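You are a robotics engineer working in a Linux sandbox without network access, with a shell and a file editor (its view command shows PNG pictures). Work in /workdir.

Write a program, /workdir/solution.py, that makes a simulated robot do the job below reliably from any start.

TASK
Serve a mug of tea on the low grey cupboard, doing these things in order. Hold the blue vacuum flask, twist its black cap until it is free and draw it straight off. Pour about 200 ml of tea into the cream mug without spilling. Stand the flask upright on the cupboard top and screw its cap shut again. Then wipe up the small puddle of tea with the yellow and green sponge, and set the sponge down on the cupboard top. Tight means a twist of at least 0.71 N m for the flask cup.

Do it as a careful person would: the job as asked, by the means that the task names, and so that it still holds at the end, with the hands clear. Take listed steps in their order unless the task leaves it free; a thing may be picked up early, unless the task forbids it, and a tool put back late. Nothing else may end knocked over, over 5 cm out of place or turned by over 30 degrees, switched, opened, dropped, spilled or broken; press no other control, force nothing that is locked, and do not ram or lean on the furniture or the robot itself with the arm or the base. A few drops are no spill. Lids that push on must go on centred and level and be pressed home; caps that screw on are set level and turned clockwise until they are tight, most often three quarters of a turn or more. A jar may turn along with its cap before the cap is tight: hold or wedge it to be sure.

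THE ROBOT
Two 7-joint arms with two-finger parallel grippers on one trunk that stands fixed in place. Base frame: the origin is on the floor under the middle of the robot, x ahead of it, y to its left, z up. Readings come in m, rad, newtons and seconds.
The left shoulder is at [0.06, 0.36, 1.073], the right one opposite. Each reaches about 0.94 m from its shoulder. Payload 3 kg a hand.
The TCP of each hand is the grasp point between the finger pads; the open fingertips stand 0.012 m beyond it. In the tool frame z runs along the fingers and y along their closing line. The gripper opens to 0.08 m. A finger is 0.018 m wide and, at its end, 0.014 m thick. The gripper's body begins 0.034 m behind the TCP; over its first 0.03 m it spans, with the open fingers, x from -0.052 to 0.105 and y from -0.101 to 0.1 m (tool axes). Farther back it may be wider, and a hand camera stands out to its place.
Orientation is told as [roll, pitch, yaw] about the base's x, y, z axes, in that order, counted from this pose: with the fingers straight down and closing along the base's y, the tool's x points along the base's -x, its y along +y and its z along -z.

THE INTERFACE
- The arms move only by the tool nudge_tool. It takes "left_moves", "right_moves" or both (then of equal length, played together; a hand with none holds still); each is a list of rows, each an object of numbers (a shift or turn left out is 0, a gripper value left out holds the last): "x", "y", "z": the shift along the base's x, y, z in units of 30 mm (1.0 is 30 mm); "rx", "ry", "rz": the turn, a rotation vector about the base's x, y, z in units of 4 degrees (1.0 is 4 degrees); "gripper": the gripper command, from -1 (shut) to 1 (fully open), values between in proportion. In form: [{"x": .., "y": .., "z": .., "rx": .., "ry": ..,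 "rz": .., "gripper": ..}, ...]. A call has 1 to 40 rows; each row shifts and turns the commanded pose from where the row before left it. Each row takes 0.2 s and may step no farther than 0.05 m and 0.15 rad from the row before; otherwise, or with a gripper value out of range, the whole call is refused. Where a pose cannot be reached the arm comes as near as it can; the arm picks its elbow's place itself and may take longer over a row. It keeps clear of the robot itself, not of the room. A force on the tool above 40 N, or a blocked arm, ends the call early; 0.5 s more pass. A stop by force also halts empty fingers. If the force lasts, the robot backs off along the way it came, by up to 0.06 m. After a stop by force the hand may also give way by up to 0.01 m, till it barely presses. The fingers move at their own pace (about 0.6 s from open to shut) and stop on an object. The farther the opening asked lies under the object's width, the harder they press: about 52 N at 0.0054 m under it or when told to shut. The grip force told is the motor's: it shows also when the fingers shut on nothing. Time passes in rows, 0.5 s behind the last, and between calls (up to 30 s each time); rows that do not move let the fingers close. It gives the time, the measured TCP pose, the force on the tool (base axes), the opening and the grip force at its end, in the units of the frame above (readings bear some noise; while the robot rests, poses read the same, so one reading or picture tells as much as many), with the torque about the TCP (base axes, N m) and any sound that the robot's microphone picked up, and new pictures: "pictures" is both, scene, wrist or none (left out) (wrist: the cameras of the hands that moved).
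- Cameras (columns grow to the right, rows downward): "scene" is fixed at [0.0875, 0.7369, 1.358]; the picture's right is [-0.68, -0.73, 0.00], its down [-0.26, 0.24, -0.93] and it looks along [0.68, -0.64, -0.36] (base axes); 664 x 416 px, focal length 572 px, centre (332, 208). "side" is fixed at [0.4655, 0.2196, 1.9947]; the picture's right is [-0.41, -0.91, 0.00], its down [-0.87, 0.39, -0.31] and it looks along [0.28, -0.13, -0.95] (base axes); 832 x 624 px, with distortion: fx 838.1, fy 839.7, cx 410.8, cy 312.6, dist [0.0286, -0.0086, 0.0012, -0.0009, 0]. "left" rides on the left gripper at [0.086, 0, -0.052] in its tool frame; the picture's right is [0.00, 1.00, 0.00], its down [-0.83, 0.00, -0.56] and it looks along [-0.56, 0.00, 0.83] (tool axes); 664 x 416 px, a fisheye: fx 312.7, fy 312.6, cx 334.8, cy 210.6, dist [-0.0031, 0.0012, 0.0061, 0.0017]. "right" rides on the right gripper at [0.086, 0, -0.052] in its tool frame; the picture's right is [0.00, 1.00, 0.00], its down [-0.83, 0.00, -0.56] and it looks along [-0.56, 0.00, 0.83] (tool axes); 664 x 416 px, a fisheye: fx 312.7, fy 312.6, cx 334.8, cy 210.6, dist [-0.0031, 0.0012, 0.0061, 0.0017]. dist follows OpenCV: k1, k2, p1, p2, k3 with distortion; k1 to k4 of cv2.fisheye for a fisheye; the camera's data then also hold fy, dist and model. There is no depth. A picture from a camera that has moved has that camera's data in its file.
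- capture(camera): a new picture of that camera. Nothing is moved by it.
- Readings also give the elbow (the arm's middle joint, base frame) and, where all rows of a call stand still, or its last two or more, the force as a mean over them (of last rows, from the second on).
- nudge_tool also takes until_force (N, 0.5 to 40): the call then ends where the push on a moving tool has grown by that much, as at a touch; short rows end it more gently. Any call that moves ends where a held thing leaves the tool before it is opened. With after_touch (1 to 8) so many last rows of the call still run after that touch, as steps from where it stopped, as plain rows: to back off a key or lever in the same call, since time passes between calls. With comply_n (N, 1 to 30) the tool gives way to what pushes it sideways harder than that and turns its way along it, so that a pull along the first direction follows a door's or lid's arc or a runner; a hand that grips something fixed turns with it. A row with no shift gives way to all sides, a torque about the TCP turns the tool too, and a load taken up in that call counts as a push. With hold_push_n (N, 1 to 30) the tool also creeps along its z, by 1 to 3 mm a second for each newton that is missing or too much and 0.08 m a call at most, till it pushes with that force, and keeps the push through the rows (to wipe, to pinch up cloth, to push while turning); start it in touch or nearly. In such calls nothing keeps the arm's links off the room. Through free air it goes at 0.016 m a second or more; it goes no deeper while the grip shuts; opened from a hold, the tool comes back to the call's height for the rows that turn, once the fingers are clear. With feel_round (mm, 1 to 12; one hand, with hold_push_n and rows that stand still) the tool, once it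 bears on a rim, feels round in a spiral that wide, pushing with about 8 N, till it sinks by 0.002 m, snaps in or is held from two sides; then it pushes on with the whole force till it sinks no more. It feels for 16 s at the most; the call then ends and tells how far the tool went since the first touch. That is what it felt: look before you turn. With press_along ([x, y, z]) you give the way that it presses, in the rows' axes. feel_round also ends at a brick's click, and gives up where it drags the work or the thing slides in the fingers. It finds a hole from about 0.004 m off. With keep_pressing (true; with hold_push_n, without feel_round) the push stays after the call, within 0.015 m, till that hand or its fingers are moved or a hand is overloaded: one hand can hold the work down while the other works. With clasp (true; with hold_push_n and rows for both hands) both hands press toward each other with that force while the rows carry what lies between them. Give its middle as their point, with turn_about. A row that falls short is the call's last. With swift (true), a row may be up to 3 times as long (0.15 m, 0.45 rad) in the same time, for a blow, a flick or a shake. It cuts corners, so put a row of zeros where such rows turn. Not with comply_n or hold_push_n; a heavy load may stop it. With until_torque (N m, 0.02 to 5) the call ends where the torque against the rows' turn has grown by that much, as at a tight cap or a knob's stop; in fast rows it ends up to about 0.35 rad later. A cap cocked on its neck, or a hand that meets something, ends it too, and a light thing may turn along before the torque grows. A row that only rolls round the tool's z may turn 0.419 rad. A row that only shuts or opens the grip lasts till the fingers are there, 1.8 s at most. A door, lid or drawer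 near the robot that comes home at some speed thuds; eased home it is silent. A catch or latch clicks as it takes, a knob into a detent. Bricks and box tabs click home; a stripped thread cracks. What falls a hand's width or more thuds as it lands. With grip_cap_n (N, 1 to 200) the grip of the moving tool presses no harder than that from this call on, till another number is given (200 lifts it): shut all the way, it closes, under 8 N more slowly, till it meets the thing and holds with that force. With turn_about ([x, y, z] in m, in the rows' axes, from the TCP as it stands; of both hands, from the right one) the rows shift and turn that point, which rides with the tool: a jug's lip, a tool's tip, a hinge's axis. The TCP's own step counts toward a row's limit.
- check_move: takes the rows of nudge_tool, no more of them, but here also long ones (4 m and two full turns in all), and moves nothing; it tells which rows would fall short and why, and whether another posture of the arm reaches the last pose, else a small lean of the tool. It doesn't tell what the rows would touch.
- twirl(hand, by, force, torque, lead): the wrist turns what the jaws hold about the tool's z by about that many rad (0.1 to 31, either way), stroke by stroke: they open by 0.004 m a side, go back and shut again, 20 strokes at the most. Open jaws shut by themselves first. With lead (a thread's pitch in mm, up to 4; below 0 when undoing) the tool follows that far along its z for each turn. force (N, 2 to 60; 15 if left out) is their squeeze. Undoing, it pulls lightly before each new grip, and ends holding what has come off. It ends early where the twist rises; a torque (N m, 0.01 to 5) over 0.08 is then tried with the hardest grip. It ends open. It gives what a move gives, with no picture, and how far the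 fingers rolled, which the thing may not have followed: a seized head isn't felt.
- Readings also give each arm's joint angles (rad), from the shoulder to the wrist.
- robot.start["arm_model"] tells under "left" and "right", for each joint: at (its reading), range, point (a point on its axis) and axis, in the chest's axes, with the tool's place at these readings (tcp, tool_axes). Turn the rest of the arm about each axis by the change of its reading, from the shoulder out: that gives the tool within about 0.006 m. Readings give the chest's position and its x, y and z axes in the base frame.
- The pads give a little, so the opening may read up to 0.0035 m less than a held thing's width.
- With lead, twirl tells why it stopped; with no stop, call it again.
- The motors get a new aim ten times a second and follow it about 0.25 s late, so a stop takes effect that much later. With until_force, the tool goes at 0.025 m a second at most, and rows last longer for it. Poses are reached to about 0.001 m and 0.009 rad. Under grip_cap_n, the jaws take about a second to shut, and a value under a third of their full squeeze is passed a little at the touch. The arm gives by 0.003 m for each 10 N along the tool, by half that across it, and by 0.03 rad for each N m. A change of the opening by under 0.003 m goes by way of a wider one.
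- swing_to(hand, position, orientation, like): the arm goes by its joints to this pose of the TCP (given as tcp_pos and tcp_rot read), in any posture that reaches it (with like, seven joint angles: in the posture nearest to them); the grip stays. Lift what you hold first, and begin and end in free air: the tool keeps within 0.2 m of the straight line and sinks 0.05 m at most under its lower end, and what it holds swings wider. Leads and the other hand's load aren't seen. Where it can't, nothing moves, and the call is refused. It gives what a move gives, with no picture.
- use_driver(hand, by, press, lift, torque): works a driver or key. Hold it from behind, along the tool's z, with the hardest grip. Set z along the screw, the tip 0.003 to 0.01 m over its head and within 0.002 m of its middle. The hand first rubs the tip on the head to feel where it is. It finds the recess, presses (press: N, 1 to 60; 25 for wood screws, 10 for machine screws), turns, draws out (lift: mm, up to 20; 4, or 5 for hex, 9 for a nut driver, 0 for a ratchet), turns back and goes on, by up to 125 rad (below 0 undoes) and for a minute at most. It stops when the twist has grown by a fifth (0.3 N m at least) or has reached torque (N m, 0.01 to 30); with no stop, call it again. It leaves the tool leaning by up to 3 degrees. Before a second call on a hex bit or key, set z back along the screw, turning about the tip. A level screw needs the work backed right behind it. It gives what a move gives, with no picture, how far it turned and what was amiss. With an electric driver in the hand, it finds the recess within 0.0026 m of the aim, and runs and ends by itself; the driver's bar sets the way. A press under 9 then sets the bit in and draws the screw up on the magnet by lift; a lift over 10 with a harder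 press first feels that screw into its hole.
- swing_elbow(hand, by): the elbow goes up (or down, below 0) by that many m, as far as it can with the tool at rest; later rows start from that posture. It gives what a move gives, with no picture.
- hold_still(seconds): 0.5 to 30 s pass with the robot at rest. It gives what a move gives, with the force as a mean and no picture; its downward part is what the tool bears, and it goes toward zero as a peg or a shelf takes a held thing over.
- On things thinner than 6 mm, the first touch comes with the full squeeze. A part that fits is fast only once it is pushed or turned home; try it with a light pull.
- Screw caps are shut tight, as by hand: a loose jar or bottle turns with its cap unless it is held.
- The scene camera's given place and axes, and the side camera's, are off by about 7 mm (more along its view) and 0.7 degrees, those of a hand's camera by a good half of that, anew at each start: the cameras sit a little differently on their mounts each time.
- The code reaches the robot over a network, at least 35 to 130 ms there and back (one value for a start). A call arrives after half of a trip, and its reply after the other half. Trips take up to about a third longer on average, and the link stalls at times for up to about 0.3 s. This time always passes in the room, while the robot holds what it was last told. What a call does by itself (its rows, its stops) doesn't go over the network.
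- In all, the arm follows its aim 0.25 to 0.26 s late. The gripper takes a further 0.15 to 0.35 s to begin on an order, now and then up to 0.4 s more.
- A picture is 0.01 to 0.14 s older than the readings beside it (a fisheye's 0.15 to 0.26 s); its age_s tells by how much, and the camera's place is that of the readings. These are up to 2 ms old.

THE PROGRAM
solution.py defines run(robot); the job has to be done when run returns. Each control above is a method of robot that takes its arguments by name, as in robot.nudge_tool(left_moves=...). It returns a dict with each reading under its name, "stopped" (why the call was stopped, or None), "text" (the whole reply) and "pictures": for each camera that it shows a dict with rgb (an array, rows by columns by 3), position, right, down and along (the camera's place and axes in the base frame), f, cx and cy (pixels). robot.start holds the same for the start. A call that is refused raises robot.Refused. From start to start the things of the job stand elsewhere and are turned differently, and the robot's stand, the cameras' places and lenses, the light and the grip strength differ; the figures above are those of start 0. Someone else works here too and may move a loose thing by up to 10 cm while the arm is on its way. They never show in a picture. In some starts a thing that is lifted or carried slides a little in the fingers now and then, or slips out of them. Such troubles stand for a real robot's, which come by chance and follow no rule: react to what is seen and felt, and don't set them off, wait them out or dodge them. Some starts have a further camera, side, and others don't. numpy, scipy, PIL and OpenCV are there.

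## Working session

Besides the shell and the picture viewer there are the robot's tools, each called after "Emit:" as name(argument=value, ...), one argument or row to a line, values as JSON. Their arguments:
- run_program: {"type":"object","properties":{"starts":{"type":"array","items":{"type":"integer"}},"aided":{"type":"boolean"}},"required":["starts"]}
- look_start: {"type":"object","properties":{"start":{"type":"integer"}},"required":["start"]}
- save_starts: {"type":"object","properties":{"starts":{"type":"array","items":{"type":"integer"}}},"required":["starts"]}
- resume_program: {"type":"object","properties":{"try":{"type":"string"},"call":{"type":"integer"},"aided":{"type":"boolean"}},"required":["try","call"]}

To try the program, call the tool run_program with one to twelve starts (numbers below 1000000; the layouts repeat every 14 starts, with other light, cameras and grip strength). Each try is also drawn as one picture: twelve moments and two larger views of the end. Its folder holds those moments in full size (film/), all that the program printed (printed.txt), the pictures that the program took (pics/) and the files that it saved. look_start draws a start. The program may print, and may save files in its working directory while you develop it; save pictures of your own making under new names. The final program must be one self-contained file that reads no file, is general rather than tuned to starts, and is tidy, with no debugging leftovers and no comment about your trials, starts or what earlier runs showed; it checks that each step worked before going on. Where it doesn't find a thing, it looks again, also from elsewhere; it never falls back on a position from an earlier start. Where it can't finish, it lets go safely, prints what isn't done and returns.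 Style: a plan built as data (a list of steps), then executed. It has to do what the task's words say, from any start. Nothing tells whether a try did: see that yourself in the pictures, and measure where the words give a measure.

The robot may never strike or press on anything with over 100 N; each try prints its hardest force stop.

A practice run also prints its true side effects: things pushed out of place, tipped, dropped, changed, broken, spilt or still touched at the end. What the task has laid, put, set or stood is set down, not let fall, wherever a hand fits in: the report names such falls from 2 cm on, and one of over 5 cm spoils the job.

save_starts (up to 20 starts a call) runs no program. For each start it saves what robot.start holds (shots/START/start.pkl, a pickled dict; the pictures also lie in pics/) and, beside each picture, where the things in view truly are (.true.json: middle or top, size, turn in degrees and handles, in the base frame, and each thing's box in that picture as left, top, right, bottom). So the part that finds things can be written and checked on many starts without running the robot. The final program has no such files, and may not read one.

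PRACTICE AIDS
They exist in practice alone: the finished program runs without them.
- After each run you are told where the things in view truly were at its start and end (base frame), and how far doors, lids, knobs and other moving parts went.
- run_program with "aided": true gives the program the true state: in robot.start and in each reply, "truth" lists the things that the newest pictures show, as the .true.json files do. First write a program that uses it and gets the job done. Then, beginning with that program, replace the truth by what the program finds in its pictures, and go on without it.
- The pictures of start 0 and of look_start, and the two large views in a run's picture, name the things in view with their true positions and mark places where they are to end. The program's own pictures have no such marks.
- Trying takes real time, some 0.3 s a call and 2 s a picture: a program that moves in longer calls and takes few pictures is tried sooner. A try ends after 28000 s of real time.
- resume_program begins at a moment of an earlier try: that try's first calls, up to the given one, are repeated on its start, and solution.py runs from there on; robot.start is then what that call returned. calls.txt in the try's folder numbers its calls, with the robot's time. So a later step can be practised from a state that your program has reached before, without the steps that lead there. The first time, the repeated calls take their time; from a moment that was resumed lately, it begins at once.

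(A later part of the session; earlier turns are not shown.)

```bash
cd /workdir; ls; wc -l src/*.py solution.py; cat dev/build.sh dev/brief.sh dev/log.py
```

```text
__pycache__
dev
m_scene.png
m_side.png
pics
runs
shots
solution.py
src
start0
summ.py
z.png
z2.png
   315 src/a_geom.py
   408 src/b_plan.py
   333 src/c_vision.py
   131 src/d_body.py
   523 src/e_job.py
    77 src/f_run.py
  1863 solution.py
  3650 total
#!/bin/sh
cd /workdir; cat src/[a-f]_*.py "$@" > solution.py && python -m py_compile solution.py && wc -l solution.py
#!/bin/sh
# the main events of the tries of one run
for d in /workdir/runs/$1_*; do echo "#### $(basename $d)"; grep -E "^>>>|plan_station|REFUSED|MOVED|twirl|out of reach|Traceback|blocked|sound|left the" $d/log.txt | cut -c1-${2:-210}; done

# ---- development harness: a log only
import time as _t, sys as _sys, pickle as _pk, traceback as _tb
np.set_printoptions(precision=3,suppress=True,linewidth=200)
TRUTH={}; LOG=open('log.txt','w'); _print=print
def _log(*a): _print(*a,file=LOG,flush=True)
def print(*a):
    _print(*a); _log('>>>',*a)
    if _sys.exc_info()[0] and not issubclass(_sys.exc_info()[0],Failed): _print(_tb.format_exc()); _log(_tb.format_exc())
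def _upd(r):
    for t in r.get('truth',[]): TRUTH[t['name']]=t
def _mm(a): return str(np.round(np.asarray(a)*1000).astype(int))
def _true(n):
    if n not in TRUTH: return None
    c=np.r_[TRUTH[n]['centre'][:2],0.8]
    return c-0.019*heading(np.radians(TRUTH[n]['yaw'])) if n=='mug' else c
def _spy(name,thing):
    f=globals()[name]
    def g(*a,**k):
        r=f(*a,**k); t=_true(thing)
        _log('   ',name,r[0],'err',_mm(r[0]-t) if t is not None else '',*[f'{x:.2f}' for x in r[1:]]); return r
    globals()[name]=g
for _n,_th in (('discover_flask','vacuum flask'),('find_flask','vacuum flask'),('refine_flask','vacuum flask'),('find_mug','mug'),('find_sponge','sponge'),('find_top','none')): _spy(_n,_th)
def _spy2(name,show):
    f=globals()[name]
    def g(*a,**k):
        t=_t.process_time(); r=f(*a,**k); _log('   ',name,show(r) if r is not None else None,f'{_t.process_time()-t:.1f}s'); return r
    globals()[name]=g
_spy2('find_handle',lambda r:f"{np.degrees(r):.0f} true {TRUTH.get('mug',{}).get('yaw')}")
_spy2('find_puddle',lambda r:f"{len(r)} {r.mean(0) if len(r) else ''}")
_spy2('find_cap_slide',lambda r:_mm(r))
_spy2('plan_station',lambda r:f"{r.holder} grasp az {np.degrees(azimuth_of(r.grasp.axes[0][:,2])):.0f} spot {r.spot} az {np.degrees(r.azimuth):.0f} cost {r.cost:.1f}")
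class Spy:
    def __init__(s,robot):
        s._r=robot; s.start=robot.start; s.Refused=robot.Refused; s.n=0; s.last=robot.start; s.pics=[]; s.old={}; _upd(robot.start)
    def __getattr__(s,name):
        def f(**kw):
            s.n+=1
            try: r=getattr(s._r,name)(**kw)
            except s.Refused as e: _log(s.n,'REFUSED',name,e); raise
            _upd(r); fr=_sys._getframe(1)
            while fr and not isinstance(fr.f_locals.get('self'),Job): fr=fr.f_back
            who=fr.f_code.co_name if fr else ''
            if name=='capture':
                s.pics.append(dict(n=s.n,who=who,cam=kw['camera'],pic={k:v for k,v in r['pictures'][kw['camera']].items() if k!='rgb'},
                    png=cv2.imencode('.png',r['pictures'][kw['camera']]['rgb'])[1],truth=dict(TRUTH),state={k:v for k,v in s.last.items() if k.startswith(('left_','right_'))}))
                return r
            s.last=r; out=f"{s.n} {r['time']:.0f}s {who[:12]} {name[:5]}"; shown=False
            for h in HANDS:
                R=Rotation.from_euler('xyz',r[h+'_tcp_rot']).as_matrix()@FINGERS_DOWN; p=np.array(r[h+'_tcp_pos'])
                if h+'_moves' in kw or kw.get('hand')==h or (name=='hold_still' and r[h+'_grip_width']<0.078 and (kw['seconds']>0.5 or 'cap' in who)):
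                    shown=True
                    out+=f" {h[0]} {p} j{r[h+'_joint angles'][6]:.1f} w{r[h+'_grip_width']*1000:.1f} F{np.array(r.get(h+'_mean force',r[h+'_force']))} Tz{r[h+'_torque'][2]}"
                    if r[h+'_grip_width']<0.078 and TRUTH:
                        n='sponge' if r[h+'_grip_width']<0.06 else 'flask cup' if R[2,2]<-0.3 else 'vacuum flask'
                        if n in TRUTH: out+=f" {n[:7]}@{_mm((np.array(TRUTH[n]['centre'])-p)@R)} t{TRUTH[n].get('tilt')}"+(f" y{TRUTH[n].get('yaw')}" if n=='flask cup' else '')
            ex=[l for l in r['text'].split('\n') if not l.startswith(('left_','right_','chest','time','truth')) and 'joints allow' not in l]
            for n in ('vacuum flask','mug','sponge'):
                if n in TRUTH:
                    c=np.array(TRUTH[n]['centre']); o=s.old.get(n,c); s.old[n]=c
                    held=any(r[h+'_grip_width']<0.078 and norm(np.array(r[h+'_tcp_pos'])-c)<0.09 for h in HANDS)
                    if norm(c-o)>0.003 and not held: out+=f' MOVED {n} {o}->{c}'; shown=True
            if shown or ex: _log(out,*[e[:70] for e in ex])
            return r
        return f
def _wrap(step):
    act=step.action
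    def a(job): _log('==',step.what); act(job)
    step.action=a
for _s in PLAN+LET_GO: _wrap(_s)
_run=run
def run(robot):
    spy=Spy(robot); t0=_t.time()
    try: _run(spy)
    except Exception: _print(_tb.format_exc())
    _pk.dump(spy.pics,open('shots.pkl','wb')); _print('END calls',spy.n,'sim %.0fs real %.0fs'%(spy.last['time'],_t.time()-t0))
```

```bash
cd /workdir; cat src/a_geom.py src/b_plan.py
```

```text
"""Serve a mug of tea: open the flask, pour, shut the flask again, wipe up the puddle.

One hand holds the flask from the side and pours; the other works the cap from above and
watches the pour. Things are found in the hand cameras, moves are planned on a model of the
arms, and the tea is weighed at the wrist. The job itself is the list PLAN at the end.
"""
import warnings
from collections import Counter
from dataclasses import dataclass, field, replace
from itertools import cycle
from typing import Callable

import cv2
import numpy as np
from scipy import ndimage
from scipy.spatial.transform import Rotation

# Sizes of the things, in m; heights count from the surface they stand on.
FLASK_R, NECK_R, CAP_R = 0.0375, 0.028, 0.0365
FOOT_TOP, SHOULDER, MOUTH, CAP_RIM, CAP_TOP = 0.012, 0.195, 0.253, 0.199, 0.265
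MUG_R, MUG_H, HANDLE_REACH = 0.039, 0.095, 0.077
SPONGE_SIZE = np.array([0.09, 0.06, 0.032])
TOP_SIZE = np.array([0.40, 0.80])

# Where the hands take hold.
FLASK_GRIP, CAP_GRIP, SPONGE_GRIP = 0.165, 0.243, 0.021
PALM_GAP = 0.003    # the flask's axis lies this far beyond the TCP when it touches the palm
CAP_LIFT = 0.078    # draws the cap clear of the neck
BACK_OFF = 0.065    # an open hand is clear of a thing this far behind its grasp
HELD_FOOT = np.array([FLASK_GRIP, 0.0, PALM_GAP])  # the foot of the held flask, in tool axes

UP = np.array([0.0, 0.0, 1.0])
FINGERS_DOWN = np.diag([-1.0, 1.0, -1.0])
HANDS = ("right", "left")
OTHER = {"right": "left", "left": "right"}


# ---------------------------------------------------------------- geometry

def norm(v):
    return np.linalg.norm(v, axis=-1)


def unit(v):
    v = np.asarray(v, float)
    return v / np.maximum(norm(v), 1e-12)[..., None]


def wrap(angle, period=2 * np.pi):
    return (angle + period / 2) % period - period / 2


def heading(azimuth):
    """The level unit vector(s) of this azimuth."""
    return np.stack([np.cos(azimuth), np.sin(azimuth), np.zeros(np.shape(azimuth))], -1)


def azimuth_of(v):
    return np.arctan2(v[..., 1], v[..., 0])


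def turn(rotvec):
    rotvec = np.asarray(rotvec, float)
    return Rotation.from_rotvec(rotvec.reshape(-1, 3)).as_matrix().reshape(rotvec.shape + (3,))


def turn_between(start, end):
    """The rotation vector(s) that take the axes start to the axes end."""
    step = end @ np.swapaxes(start, -1, -2)
    return Rotation.from_matrix(step.reshape(-1, 3, 3)).as_rotvec().reshape(step.shape[:-1])


def apply(axes, v):
    return (axes @ np.asarray(v, float)[..., None])[..., 0]


def side_axes(azimuth, roll=0.0):
    """A level hand that points along azimuth with its camera underneath, then rolled."""
    z = heading(azimuth)
    x = np.broadcast_to(-UP, z.shape)
    return turn(z * np.asarray(roll)[..., None]) @ np.stack([x, np.cross(z, x), z], -1)


def top_axes(azimuth, lean=0.0):
    """A hand from above whose camera looks along azimuth and whose fingers lean that way."""
    yaw = turn(np.multiply.outer(azimuth, UP))
    return yaw @ turn(np.multiply.outer(lean, [0.0, -1.0, 0.0])) @ FINGERS_DOWN


def grid(*values):
    """Every combination of the values, as one flat array for each."""
    return [g.ravel() for g in np.meshgrid(*values, indexing="ij")]


def ring(radius, count):
    return radius * heading(np.arange(count) * 2 * np.pi / count)


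# ---------------------------------------------------------------- the robot's body
# Bodies are sets of balls, each a row of x, y, z and radius.

def hand_balls(opening):
    balls = [(0, y, -0.054, 0.021) for y in np.linspace(-0.081, 0.081, 7)]
    balls += [(0, y, -0.083, 0.029) for y in np.linspace(-0.075, 0.075, 5)]
    balls += [(0.089, 0, -0.057, 0.023), (0.055, 0, -0.08, 0.014), (-0.036, 0, -0.063, 0.025)]
    balls += [(0, 0, -0.13, 0.046), (0, 0, -0.17, 0.048), (0, 0, -0.207, 0.05), (0, 0, -0.24, 0.05)]
    for side in (-1, 1):
        finger = side * opening / 2
        balls += [(0, finger + side * 0.007, 0.003, 0.01), (0, finger + side * 0.013, -0.013, 0.012),
                  (0, finger + side * 0.016, -0.028, 0.012), (0, side * 0.06, -0.125, 0.03),
                  (0.01, side * 0.093, -0.043, 0.009), (-0.01, side * 0.093, -0.043, 0.009)]
    return np.array(balls)


def placed(balls, pos, axes):
    """Balls given in a frame, at one or many poses of that frame."""
    centres = balls[:, :3] @ np.swapaxes(axes, -1, -2) + np.asarray(pos)[..., None, :]
    radii = np.broadcast_to(balls[:, 3:], centres.shape[:-1] + (1,))
    return np.concatenate([centres, radii], -1)


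def gap_between(balls, others):
    """For each set of balls, its distance to the one set others (at most 0.1 m)."""
    flat, others = balls.reshape(-1, 4), others.reshape(-1, 4)
    beyond = np.maximum(flat[:, :3].min(0) - others[:, :3], others[:, :3] - flat[:, :3].max(0))
    gap = np.full(len(flat), 0.1)
    for other in others[beyond.max(1) < 0.22]:
        offset = flat[:, :3] - other[:3]
        gap = np.minimum(gap, np.sqrt(np.einsum("ij,ij->i", offset, offset)) - flat[:, 3] - other[3])
    return gap.reshape(balls.shape[:-1]).min(-1)


def sight_line(eye, target, width):
    """Balls that fill the view from the eye(s) to a target of this half width."""
    share = np.linspace(0.2, 1, 17)[:, None]
    centres = target + share * (eye - target)[..., None, :]
    return np.concatenate([centres, np.broadcast_to(width * (1 - share), centres.shape[:-1] + (1,))], -1)


def flask_balls():
    """The flask in the hand, less its foot, which may rest on the cupboard."""
    balls = [(-z, 0, 0, FLASK_R) for z in np.linspace(0.052, 0.16, 5)] + [(-z, 0, 0, NECK_R) for z in (0.2, 0.225)]
    for z, radius in ((0.024, FLASK_R), (SHOULDER - 0.008, FLASK_R), (MOUTH - 0.008, NECK_R)):
        balls += [(-z, x, y, 0.009) for x, y, _ in ring(radius - 0.008, 8)]
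    return placed(np.array(balls), HELD_FOOT, np.eye(3))


def holding(foot, azimuth):
    """The pose of a hand that points along azimuth and holds the flask upright on this foot."""
    axes = side_axes(azimuth)
    return foot - apply(axes, HELD_FOOT), axes


OPEN_HAND = hand_balls(0.08)
FLASK_HAND = np.vstack([hand_balls(0.074), flask_balls()])
CAP_HAND = np.vstack([hand_balls(0.074), [(0, 0, 0.015, 0.048)]])
SPONGE_HAND = np.vstack([hand_balls(0.05), [(x, 0, -0.008, 0.02) for x in (-0.035, 0.035)]])


class Arm:
    """Kinematics of one arm, for whole batches of postures at once."""

    SEEDS = np.array([(j1, 0.6, 0.2 - j1, 1.7, j5, 1.1, j7) for j1 in (-0.4, 0.2, 0.9)
                      for j5 in (-2.0, 0.0, 2.0) for j7 in (-2.3, 0.7)])
    HOME = np.array([0.0, -0.35, 0.0, 1.9, 0.0, 1.59, 0.0])
    LINK_RADII = np.array([0.056, 0.058, 0.045, 0.05, 0.06, 0.06, 0.065, 0.065, 0.065, 0.065, 0.07])

    def __init__(self, model, chest):
        self.rest = np.array(model["at"])
        self.low, self.high = np.array(model["range"]).T
        self.points = np.array(model["point"]) + chest
        self.directions = unit(model["axis"])
        self.tcp = np.array(model["tcp"]) + chest
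        self.tool = Rotation.from_matrix(np.array(model["tool_axes"]).T).as_matrix()
        self.shoulder = self.points[0]
        self.skews = [np.cross(np.eye(3), d) for d in self.directions]

    def frames(self, q):
        """The TCP, the tool's axes, and a point and a direction for each joint."""
        change = np.asarray(q) - self.rest
        rot, shift, points, directions = np.eye(3), np.zeros(change.shape[:-1] + (3,)), [], []
        for i, skew in enumerate(self.skews):
            angle = change[..., i, None, None]
            points.append(rot @ self.points[i] + shift)
            rot = rot @ (np.eye(3) + np.sin(angle) * skew + (1 - np.cos(angle)) * (skew @ skew))
            directions.append(rot @ self.directions[i])
            shift = points[-1] - rot @ self.points[i]
        return rot @ self.tcp + shift, rot @ self.tool, np.stack(points, -2), np.stack(directions, -2)

    def solve(self, q, pos, axes, steps):
        """The postures near q that reach these poses, and whether they do."""
        low, high = self.low + 0.08, self.high - 0.08
        low[3] = 0.58
        for step in range(steps + 1):
            now, now_axes, points, directions = self.frames(q)
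            spin = np.cross(now_axes, axes, axisa=-2, axisb=-2).sum(-2)
            cosine = ((now_axes * axes).sum((-1, -2)) - 1) / 2
            angle = np.arctan2(norm(spin) / 2, cosine)
            error = np.concatenate([pos - now, 0.3 * angle[..., None] * unit(spin)], -1)
            if step == steps:
                return q, norm(error) < 0.0015
            jac = np.concatenate([np.cross(directions, now[..., None, :] - points), 0.3 * directions], -1)
            gram = np.swapaxes(jac, -1, -2) @ jac + 1e-4 * np.eye(6)
            change = (jac @ np.linalg.solve(gram, error[..., None]))[..., 0]
            change *= np.minimum(1, 0.4 / (np.abs(change).max(-1, keepdims=True) + 1e-9))
            q = np.clip(q + change, low, high)

    def postures(self, pos, axes):
        """Elbow-up postures for a batch of poses: for each, its pose's index and its joints."""
        index, seed = grid(np.arange(len(pos)), np.arange(len(self.SEEDS)))
        q, reached = self.solve(self.SEEDS[seed], pos[index], axes[index], 30)
        good = reached & (self.frames(q)[2][:, 3, 2] > self.shoulder[2] - 0.03) & (np.abs(q[:, 0]) < 1.5)
        index, q = index[good], q[good]
        _, first = np.unique(np.c_[index, np.round(q / 0.5)], axis=0, return_index=True)
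        return index[first], q[first]

    def trace(self, q, pos, axes):
        """Follow paths (step, path, ...) from the postures q: the joints, and which paths work."""
        q, joints, good = np.broadcast_to(q, pos.shape[1:-1] + (7,)), [], True
        for step_pos, step_axes in zip(pos, axes):
            new, reached = self.solve(q, step_pos, step_axes, 3)
            good = good & reached & (np.abs(new - q).max(-1) < 0.6)
            joints.append(new)
            q = new
        return np.array(joints), good

    def strain(self, q):
        """A cost that grows near the joints' limits and near full stretch."""
        margin = np.minimum(q - self.low, self.high - q)
        margin[..., 3] = np.minimum(q[..., 3] - 0.45, margin[..., 3])
        return np.exp(-margin / 0.25).sum(-1) + 0.05 * q[..., 2] ** 2

    def balls(self, q, hand):
        pos, axes, points, directions = self.frames(q)
        shoulder, upper, elbow, wrist = (points[..., i, :] for i in (0, 2, 3, 4))
        back = directions[..., 4, :]
        back = back * np.sign((back * (elbow - wrist)).sum(-1, keepdims=True))
        bulge, hinge = directions[..., 5, :], directions[..., 3, :]
        links = np.stack([wrist, wrist + 0.072 * bulge, wrist + 0.085 * bulge + 0.08 * back,
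                          wrist + 0.05 * bulge + 0.16 * back, wrist + 0.23 * back, wrist + 0.31 * back,
                          elbow + 0.055 * hinge, elbow - 0.055 * hinge, 0.7 * upper + 0.3 * shoulder,
                          0.4 * upper + 0.6 * shoulder, shoulder], -2)
        radii = np.broadcast_to(self.LINK_RADII[:, None], links.shape[:-1] + (1,))
        return np.concatenate([placed(hand, pos, axes), np.concatenate([links, radii], -1)], -2)


# ---------------------------------------------------------------- the room

@dataclass
class Scene:
    """Where things are. Points lie on the cupboard top; a thing that is not in the way is None."""
    top: np.ndarray = None
    top_yaw: float = 0.0
    flask: np.ndarray = None
    mug: np.ndarray = None
    handle: float = 0.0
    sponge: np.ndarray = None
    sponge_yaw: float = 0.0
    puddle: np.ndarray = None
    doubt: float = 0.0  # the things count as so much wider

    def raised(self, by):
        """The same scene with the top so much higher."""
        names = ("top", "flask", "mug", "sponge", "puddle")
        return replace(self, **{name: getattr(self, name) + by * UP for name in names})

    def below(self, point):
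        return np.r_[point[:2], self.top[2]]

    def on_top(self, points):
        """The points in the cupboard top's own axes, x toward the wall."""
        return (points - self.top) @ turn(self.top_yaw * UP)

    def inside(self, points):
        """How far the points lie inside the edges of the top."""
        return (TOP_SIZE / 2 - np.abs(self.on_top(points)[..., :2])).min(-1)

    def spots(self, step, margin=0.0):
        """A grid of points over the top."""
        x, y = np.meshgrid(*(np.arange(margin - half, half - margin, step) for half in TOP_SIZE / 2), indexing="ij")
        return self.top + np.stack([x, y, 0 * x], -1) @ turn(-self.top_yaw * UP)

    def posts(self):
        """The things as upright cylinders: foot, radius, height."""
        posts = [(self.mug, MUG_R, MUG_H)]
        posts += [(self.mug + r * heading(self.handle), 0.01, MUG_H - 0.008) for r in (0.052, HANDLE_REACH - 0.009)]
        if self.flask is not None:
            posts.append((self.flask, FLASK_R, CAP_TOP))
        if self.sponge is not None:
            posts.append((self.sponge, 0.054, 0.045))
        return posts

    def room(self, feet):
        """How far from the other things the flask would stand on these feet."""
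        gaps = [norm((feet - foot)[..., :2]) - radius for foot, radius, _ in replace(self, flask=None).posts()]
        return np.min(gaps, 0) - FLASK_R

    def clearance(self, balls, top=True):
        """For each set of balls, its distance to the things, the wall and (if asked) the cupboard."""
        if self.top is None:
            return np.ones(balls.shape[:-2])

        def solid(sideways, above):
            outside = np.hypot(np.maximum(sideways, 0), np.maximum(above, 0))
            return outside + np.minimum(np.maximum(sideways, above), 0)

        local = self.on_top(balls[..., :3])
        distance = TOP_SIZE[0] / 2 - local[..., 0]
        if top:
            edge = np.maximum(-local[..., 0] - TOP_SIZE[0] / 2 - 0.025, np.abs(local[..., 1]) - TOP_SIZE[1] / 2)
            distance = np.minimum(distance, solid(edge, local[..., 2]))
        for foot, radius, height in self.posts():
            sideways = np.hypot(balls[..., 0] - foot[0], balls[..., 1] - foot[1]) - radius - self.doubt
            distance = np.minimum(distance, solid(sideways, local[..., 2] - height))
        return (distance - balls[..., 3]).min(-1)


# ---------------------------------------------------------------- planning
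# Each planner lays out many candidate paths, follows them all on the arm's model and keeps the cheapest.

AZIMUTHS = np.radians(np.arange(-165, 181, 15.0))
TILTS = np.radians(np.r_[0:80:8.0, 80:101:4.0])
DRY_TILT = np.radians(48)  # no tea runs yet; the lip is over the mug from here on
LOW_CARRY, HIGH_CARRY = 0.018, MUG_H + 0.025
MIN_GAP = 0.007


@dataclass
class Path:
    """Tool poses with the joints expected at each."""
    pos: np.ndarray
    axes: np.ndarray
    joints: np.ndarray
    cost: float

    def __getitem__(self, part):
        return Path(self.pos[part], self.axes[part], self.joints[part], self.cost)
< truncated lines 338-430 >
...t
    tilt: Path
    carry: Path = None

    def poses(self, start, end):
        """The hand's poses from one tilt to another."""
        angles = np.linspace(start, end, 2 + int(abs(end - start) / 0.07))
        pos = np.stack([np.interp(angles, TILTS, part) for part in self.tilt.pos.T], 1)
        return pos, side_axes(np.full(len(angles), self.azimuth), self.side * angles)


def tilts(arm, scene):
    """The ways in which this arm can tip the flask over the mug, cheapest first."""
    radial = azimuth_of(scene.mug - arm.shoulder)
    azimuth, side = grid(AZIMUTHS[np.abs(wrap(AZIMUTHS - radial)) < 1.9], [-1, 1])
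    pos, axes, drop = (np.array(a) for a in zip(*(tilt_poses(scene, *way) for way in zip(azimuth, side))))
    index, q = arm.postures(pos[:, 0], axes[:, 0])
    options = rate(arm, replace(scene, flask=None), FLASK_HAND, q, pos[index].swapaxes(0, 1),
                   axes[index].swapaxes(0, 1), 20 * drop[index])
    return [(Pour(azimuth[i], side[i], path), 20 * drop[i]) for i, path in best_of_each(options, index)]


def plan_pour(arm, scene, q, ways):
    """The cheapest carry and tilt from the posture q, or None."""
    if not ways:
        return None
    pos, axes = arm.frames(q)[:2]
    ends = np.array([way.tilt.pos[0] + way.tilt.axes[0] @ HELD_FOOT for way, _ in ways])
    options = carries(arm, scene, q, pos + axes @ HELD_FOOT, azimuth_of(axes[:, 2]),
                      ends, np.array([way.azimuth for way, _ in ways]))
    if not options:
        return None
    paths = [ways[job][0].tilt for job, _ in options]
    tipped = rate(arm, replace(scene, flask=None), FLASK_HAND, np.array([c.joints[-1] for _, c in options]),
                  np.stack([p.pos for p in paths], 1), np.stack([p.axes for p in paths], 1),
                  np.array([carry.cost + ways[job][1] for job, carry in options]))
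    if not tipped:
        return None
    job, carry = options[tipped[0][0]]
    return replace(ways[job][0], tilt=tipped[0][1], carry=carry)


def work_spots(scene, arms, holder):
    """Places for the flask where the other hand can reach its cap, as (cost, foot), cheapest first."""
    x, y = grid(np.arange(-0.15, 0.151, 0.025), np.arange(-0.35, 0.351, 0.025))
    spots = np.vstack([scene.flask, scene.top + np.c_[x, y, 0 * x] @ turn(-scene.top_yaw * UP)])
    room = scene.room(spots)
    wet = norm(spots - scene.puddle.mean(0))
    stretch = norm((spots - arms[OTHER[holder]].shoulder)[:, :2])
    moved = norm(spots - scene.flask)
    cost = (3 * moved + 0.3 * (moved > 0) + 25 * np.maximum(0, 0.19 - wet) + 15 * np.maximum(0, 0.06 - room)
            + 15 * np.maximum(0, 0.16 - norm(spots - scene.sponge)) + 10 * np.maximum(0, stretch - 0.72))
    good = (stretch < 0.755) & (wet > 0.125) & ((room > 0.025) | (moved == 0))
    return [(cost[i], spots[i]) for i in np.argsort(cost) if good[i]]


@dataclass
class Station:
    """Which hand holds the flask, how it takes it and where it stands it to be opened."""
    holder: str
    grasp: Path
    spot: np.ndarray
    azimuth: float
    cost: float


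def station_at(scene, arms, holder, spot, grasps, ways):
    arm, capper = arms[holder], arms[OTHER[holder]]
    cap = cap_grasps(capper, scene, spot)
    if not cap:
        return None
    twirling = np.vstack([capper.balls(cap[0].joints[0], OPEN_HAND)[-15:],
                          [(*(spot + p + 0.305 * UP), 0.03) for p in ring(0.085, 12)]])
    if np.array_equal(spot, scene.flask):
        options = [(grasp, azimuth, grasp.joints[0], grasp.cost) for azimuth, grasp in grasps]
    else:
        radial = azimuth_of(spot - arm.shoulder)
        which, last = grid(np.arange(len(grasps)), AZIMUTHS[np.abs(wrap(AZIMUTHS - radial)) < 1.5])
        first = np.array([grasps[i][0] for i in which])
        near = np.abs(wrap(last - first)) < 1.1
        which, first, last = which[near], first[near], last[near]
        paths = carries(arm, scene, np.array([grasps[i][1].joints[0] for i in which]), scene.flask, first,
                        spot, last, np.array([grasps[i][1].cost for i in which]))
        options = [(grasps[which[job]][1], last[job], path.joints[-1], path.cost) for job, path in paths]
    tried = 0
    for grasp, azimuth, q, cost in options:
        pos, axes = holding(spot, azimuth)
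        leave = pos - np.linspace(0, BACK_OFF, 4)[:, None, None] * heading(azimuth)
        if gap_between(arm.balls(q, OPEN_HAND), twirling) < 0.02 or not rate(
                arm, replace(scene, flask=None), OPEN_HAND, q, leave, axes):
            continue
        pour = plan_pour(arm, scene, q, ways)
        if pour:
            return Station(holder, grasp, spot, azimuth, cost + pour.tilt.cost)
        tried += 1
        if tried == 2:
            break
    return None


def plan_station(scene, arms):
    """The cheapest way to hold the flask, open it and pour, or None."""
    found = []
    for holder in HANDS:
        grasps = flask_grasps(arms[holder], scene)[:5]
        ways = grasps and tilts(arms[holder], scene)[:8]
        if not ways:
            continue
        tried, successes = [], 0
        for cost, spot in work_spots(scene, arms, holder):
            if any(norm(spot - other) < 0.045 for other in tried):
                continue
            tried.append(spot)
            station = station_at(scene, arms, holder, spot, grasps, ways)
            if station:
                wiping = wiping_cost(replace(scene, flask=spot), arms)
                found.append(replace(station, cost=station.cost + cost + wiping))
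                successes += wiping < 5
            if successes == 2 or len(tried) == 14:
                break
    return min(found, key=lambda station: station.cost, default=None)


def plan_stand(scene, arms, station, q):
    """The carry from the posture q to the station, or else to a free place near it; None if there is none."""
    arm, wish = arms[station.holder], scene.below(station.spot)
    pos, axes = arm.frames(q)[:2]
    spots = np.array([wish] + [spot for _, spot in work_spots(replace(scene, flask=wish), arms, station.holder)[:20]])
    options = carries(arm, scene, q, pos + axes @ HELD_FOOT, azimuth_of(axes[:, 2]), spots,
                      np.full(len(spots), station.azimuth), 50 * norm(spots - wish))
    return options[0][1] if options else None


def sponge_exit(axes):
    """Shifts that take an open hand off the sponge: straight up, then also back along its fingers."""
    back = unit(0.6 * UP - axes[..., 2])
    return np.array([0 * back, 0 * back + 0.026 * UP, 0.03 * back + 0.026 * UP, 0.06 * back + 0.026 * UP])


def sponge_grasps(arm, scene):
    """Grasps across the sponge, leaning where it lies far off; each path leads from the grasp back."""
    facing, skew, lean, shift = grid([0, np.pi], np.radians([-15, 0, 15]), np.radians(np.arange(-48, 25, 12)),
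                                     [-0.015, 0, 0.015])
    outward = np.cos(scene.sponge_yaw + facing - azimuth_of(scene.sponge - arm.shoulder))
    useful = (lean * outward >= 0) & (shift * outward <= 0) & ((lean != 0) | (skew == 0))
    facing, skew, lean, shift = (a[useful] for a in (facing, skew, lean, shift))
    pos = scene.sponge + SPONGE_GRIP * UP + shift[:, None] * heading(scene.sponge_yaw + facing)
    axes = top_axes(scene.sponge_yaw + facing + skew, lean)
    index, q = arm.postures(pos, axes)
    extra = (np.abs(lean) + 2 * np.abs(skew) + 25 * np.abs(shift))[index]
    others = replace(scene, sponge=None)
    options = rate(arm, others, OPEN_HAND, q, pos[index] + sponge_exit(axes[index]), axes[index], extra, top=False)
    options = [(i, path) for i, path in options if others.clearance(arm.balls(path.joints[0], OPEN_HAND)) > 0.003]
    return [path for _, path in best_of_each(options, index)]


def wipe_strokes(puddle, yaw):
    """Points for the sponge's middle: lanes across the whole puddle, each there and back."""
    along, across = heading(yaw), heading(yaw + np.pi / 2)
    middle = puddle.mean(0)
    u, v = (puddle - middle) @ along, (puddle - middle) @ across
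    spare = max(0.004, (np.ptp(u) + 0.03 - SPONGE_SIZE[0]) / 2)
    length = max(0.03, np.ptp(v) / 2 + 0.004)
    middle = middle + (u.max() + u.min()) / 2 * along + (v.max() + v.min()) / 2 * across
    corners = [(lane * spare, end * length) for lane in (-1, 0, 1) for end in (-1, 1, -1)]
    return np.array([middle + a * along + b * across for a, b in corners])


def plan_wipe(arm, scene, q, pos, axes):
    """Take the sponge from the grasp (pos, axes) to the puddle and over it: (carry, strokes), or None."""
    offset, now = pos - scene.sponge, arm.frames(q)[0]
    spin, way = grid(np.radians(np.arange(-120, 121, 15.0)), np.arange(4))
    strokes = np.stack([wipe_strokes(scene.puddle, scene.sponge_yaw + s) for s in spin], 1)
    strokes = strokes + apply(turn(np.outer(spin, UP)), offset)
    along = np.r_[0, 0, np.linspace(0, 1, 13), 1, 1][:, None]
    raised = np.r_[0, 0.5, np.ones(13), 0.5, 0][:, None]
    carry = now + along[..., None] * (strokes[0] - now)
    bulge = np.array([0.0, 0.1, -0.1, 0.0])[way] * np.sin(np.pi * along)
    carry += bulge[..., None] * unit(np.cross(UP, strokes[0] - now))
    carry[..., 2] += raised * (pos[2] + np.array([0.018, 0.018, 0.018, 0.11])[way] - carry[..., 2])
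    spun = np.vstack([along * spin, np.broadcast_to(spin, strokes.shape[:2])])
    extra = 0.15 * np.abs(spin) + np.array([0, 0.15, 0.15, 0.5])[way]
    options = rate(arm, replace(scene, sponge=None), SPONGE_HAND, q, np.vstack([carry, strokes]),
                   turn(spun[..., None] * UP) @ axes, extra, top=False, under_way=True)
    for _, path in options:
        if scene.clearance(arm.balls(path.joints, SPONGE_HAND)[:, -11:]).min() > 0.01:
            return path[:len(carry)], path[len(carry) - 1:]
    return None


def plan_rest(arm, scene, carry):
    """The way back along the carry to the nearest place beside the wiped patch where the sponge can be left."""
    others = replace(scene, sponge=None)
    pos = np.c_[carry.pos[:, :2], np.full(len(carry.pos), carry.pos[0, 2])]
    distance = norm((pos - scene.puddle.mean(0))[:, :2])
    free = (distance > 0.125) & (others.inside(pos) > 0.06) & (others.room(pos) > 0.03)
    free &= norm((pos - scene.flask)[:, :2]) > FLASK_R + 0.07
    options = rate(arm, others, OPEN_HAND, carry.joints, pos + sponge_exit(carry.axes), carry.axes, 10 * distance, False)
    last = max(2, next((index for index, _ in options if free[index]), 0))
    return carry[-3:last - 1:-1]


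def plan_sponge(scene, arms):
    """The cost, the hand and the grasp with which the puddle is best wiped, or None."""
    grasps = sorted(((path, hand) for hand in HANDS for path in sponge_grasps(arms[hand], scene)[:4]),
                    key=lambda option: option[0].cost)
    found = []
    for grasp, hand in grasps:
        wipe = plan_wipe(arms[hand], scene, grasp.joints[0], grasp.pos[0], grasp.axes[0])
        if wipe:
            found.append((grasp.cost + wipe[0].cost, hand, grasp))
        if len(found) == 2:
            break
    return min(found, key=lambda option: option[0], default=None)


def wiping_cost(scene, arms):
    """What the wiping would cost; much more if it has no room to spare, or cannot be done."""
    for doubt, penalty in ((0.025, 0), (0.0, 5)):
        plan = plan_sponge(replace(scene, doubt=doubt), arms)
        if plan:
            return plan[0] + penalty
    return 30


CAMERA_AT = np.array([0.086, 0.0, -0.052])


def viewpoints(arm, scene, hand, q_now, target, others, slope):
    """Postures, best first and far apart, from which the hand's camera has a free view of the target.

    slope is the wished angle of the view below the level. An empty hand may also turn its camera
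    to the far side, which lets it look straight down on distant things.
    """
    side, down, distance, turned = grid(np.radians([-70, -35, 0, 35, 70]), [0.6, 0.85, 1.1, 1.35],
                                        [0.26, 0.34, 0.44, 0.58, 0.75], [0, 1] if hand is OPEN_HAND else [0])
    azimuth = azimuth_of(target - arm.shoulder) + side
    eye = target - distance[:, None] * (np.cos(down)[:, None] * heading(azimuth) - np.outer(np.sin(down), UP))
    axes = top_axes(azimuth + np.pi * turned, np.where(turned, down - np.pi / 2 - 0.55, np.pi / 2 - down - 0.26))
    seeds = np.tile([0.0, 0.1, 0.0, 1.7, 0.0, 1.2, 0.0], (len(eye), 1))
    seeds[:, 6] = 2.2 * turned * np.sign(side)
    q, good = arm.solve(seeds, eye - axes @ CAMERA_AT, axes, 25)
    balls = arm.balls(q, hand)
    good &= (scene.clearance(balls) > 0.04) & (gap_between(balls, others) > 0.05)
    good &= arm.frames(q)[2][:, 3, 2] > arm.shoulder[2]
    blockers = others
    if scene.flask is not None and norm((target - scene.flask)[:2]) > FLASK_R:
        blockers = np.vstack([others, [(*(scene.flask + z * UP), FLASK_R) for z in np.linspace(0.03, 0.24, 6)]])
    cost = (5 * distance + 2.5 * np.abs(down - slope) + arm.strain(q) + 0.1 * np.abs(q - q_now).sum(1)
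            + np.clip(-100 * gap_between(sight_line(eye, target, 0.06), blockers), 0, 4))
    if hand is not OPEN_HAND:
        cost += np.clip(25 * (0.08 - scene.inside(arm.frames(q)[0])), 0, 3)  # keep the load over the top
    chosen = []
    for i in np.argsort(cost):
        if good[i] and all(norm(eye[i] - eye[k]) > 0.14 for k in chosen):
            chosen.append(i)
    return q[chosen]


def route(arm, scene, hand, start, goal, others):
    """Postures to pass through, moving the joints evenly, from start to goal; None if there is no way."""
    def gap(q):
        balls = arm.balls(q, hand)
        return np.minimum(scene.clearance(balls), gap_between(balls, others) - 0.01)

    start_gap, goal_gap = gap(start), gap(goal)

    def free(a, b):
        q = a + np.linspace(0, 1, 30)[:, None, None] * (b - a)
        need = np.minimum(start_gap + 0.03 * norm(q - start), goal_gap + 0.03 * norm(q - goal)) - 0.003
        return (gap(q) >= np.minimum(need, 0.03)).all(0)

    if free(start[None], goal[None])[0]:
        return [goal]
    nodes = [start, goal, arm.HOME]
    for q in (start, goal):
        pos, axes = arm.frames(q)[:2]
        inward = unit((arm.shoulder - pos) * [1, 1, 0])
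        up, back, near = (a[1:, None] for a in grid([0, 0.1, 0.24], [0, 0.08], [0, 0.14]))
        away, reached = arm.solve(np.tile(q, (len(up), 1)), pos + up * UP - back * axes[:, 2] + near * inward, axes, 12)
        nodes += [*away[reached], np.r_[arm.HOME[:4], q[4:]]]
    nodes = np.array(nodes)
    i, j = np.triu_indices(len(nodes), 1)
    length = np.full((len(nodes), len(nodes)), np.inf)
    length[i, j] = length[j, i] = np.where(free(nodes[i], nodes[j]), 0.3 + norm(nodes[i] - nodes[j]), np.inf)
    to_goal = np.where(np.arange(len(nodes)) == 1, 0.0, np.inf)
    for _ in range(5):
        to_goal = np.minimum(to_goal, (length + to_goal).min(1))
    if np.isinf(to_goal[0]):
        return None
    way = [0]
    while way[-1] != 1:
        way.append(np.argmin(length[way[-1]] + to_goal))
    return list(nodes[way[1:]])
```

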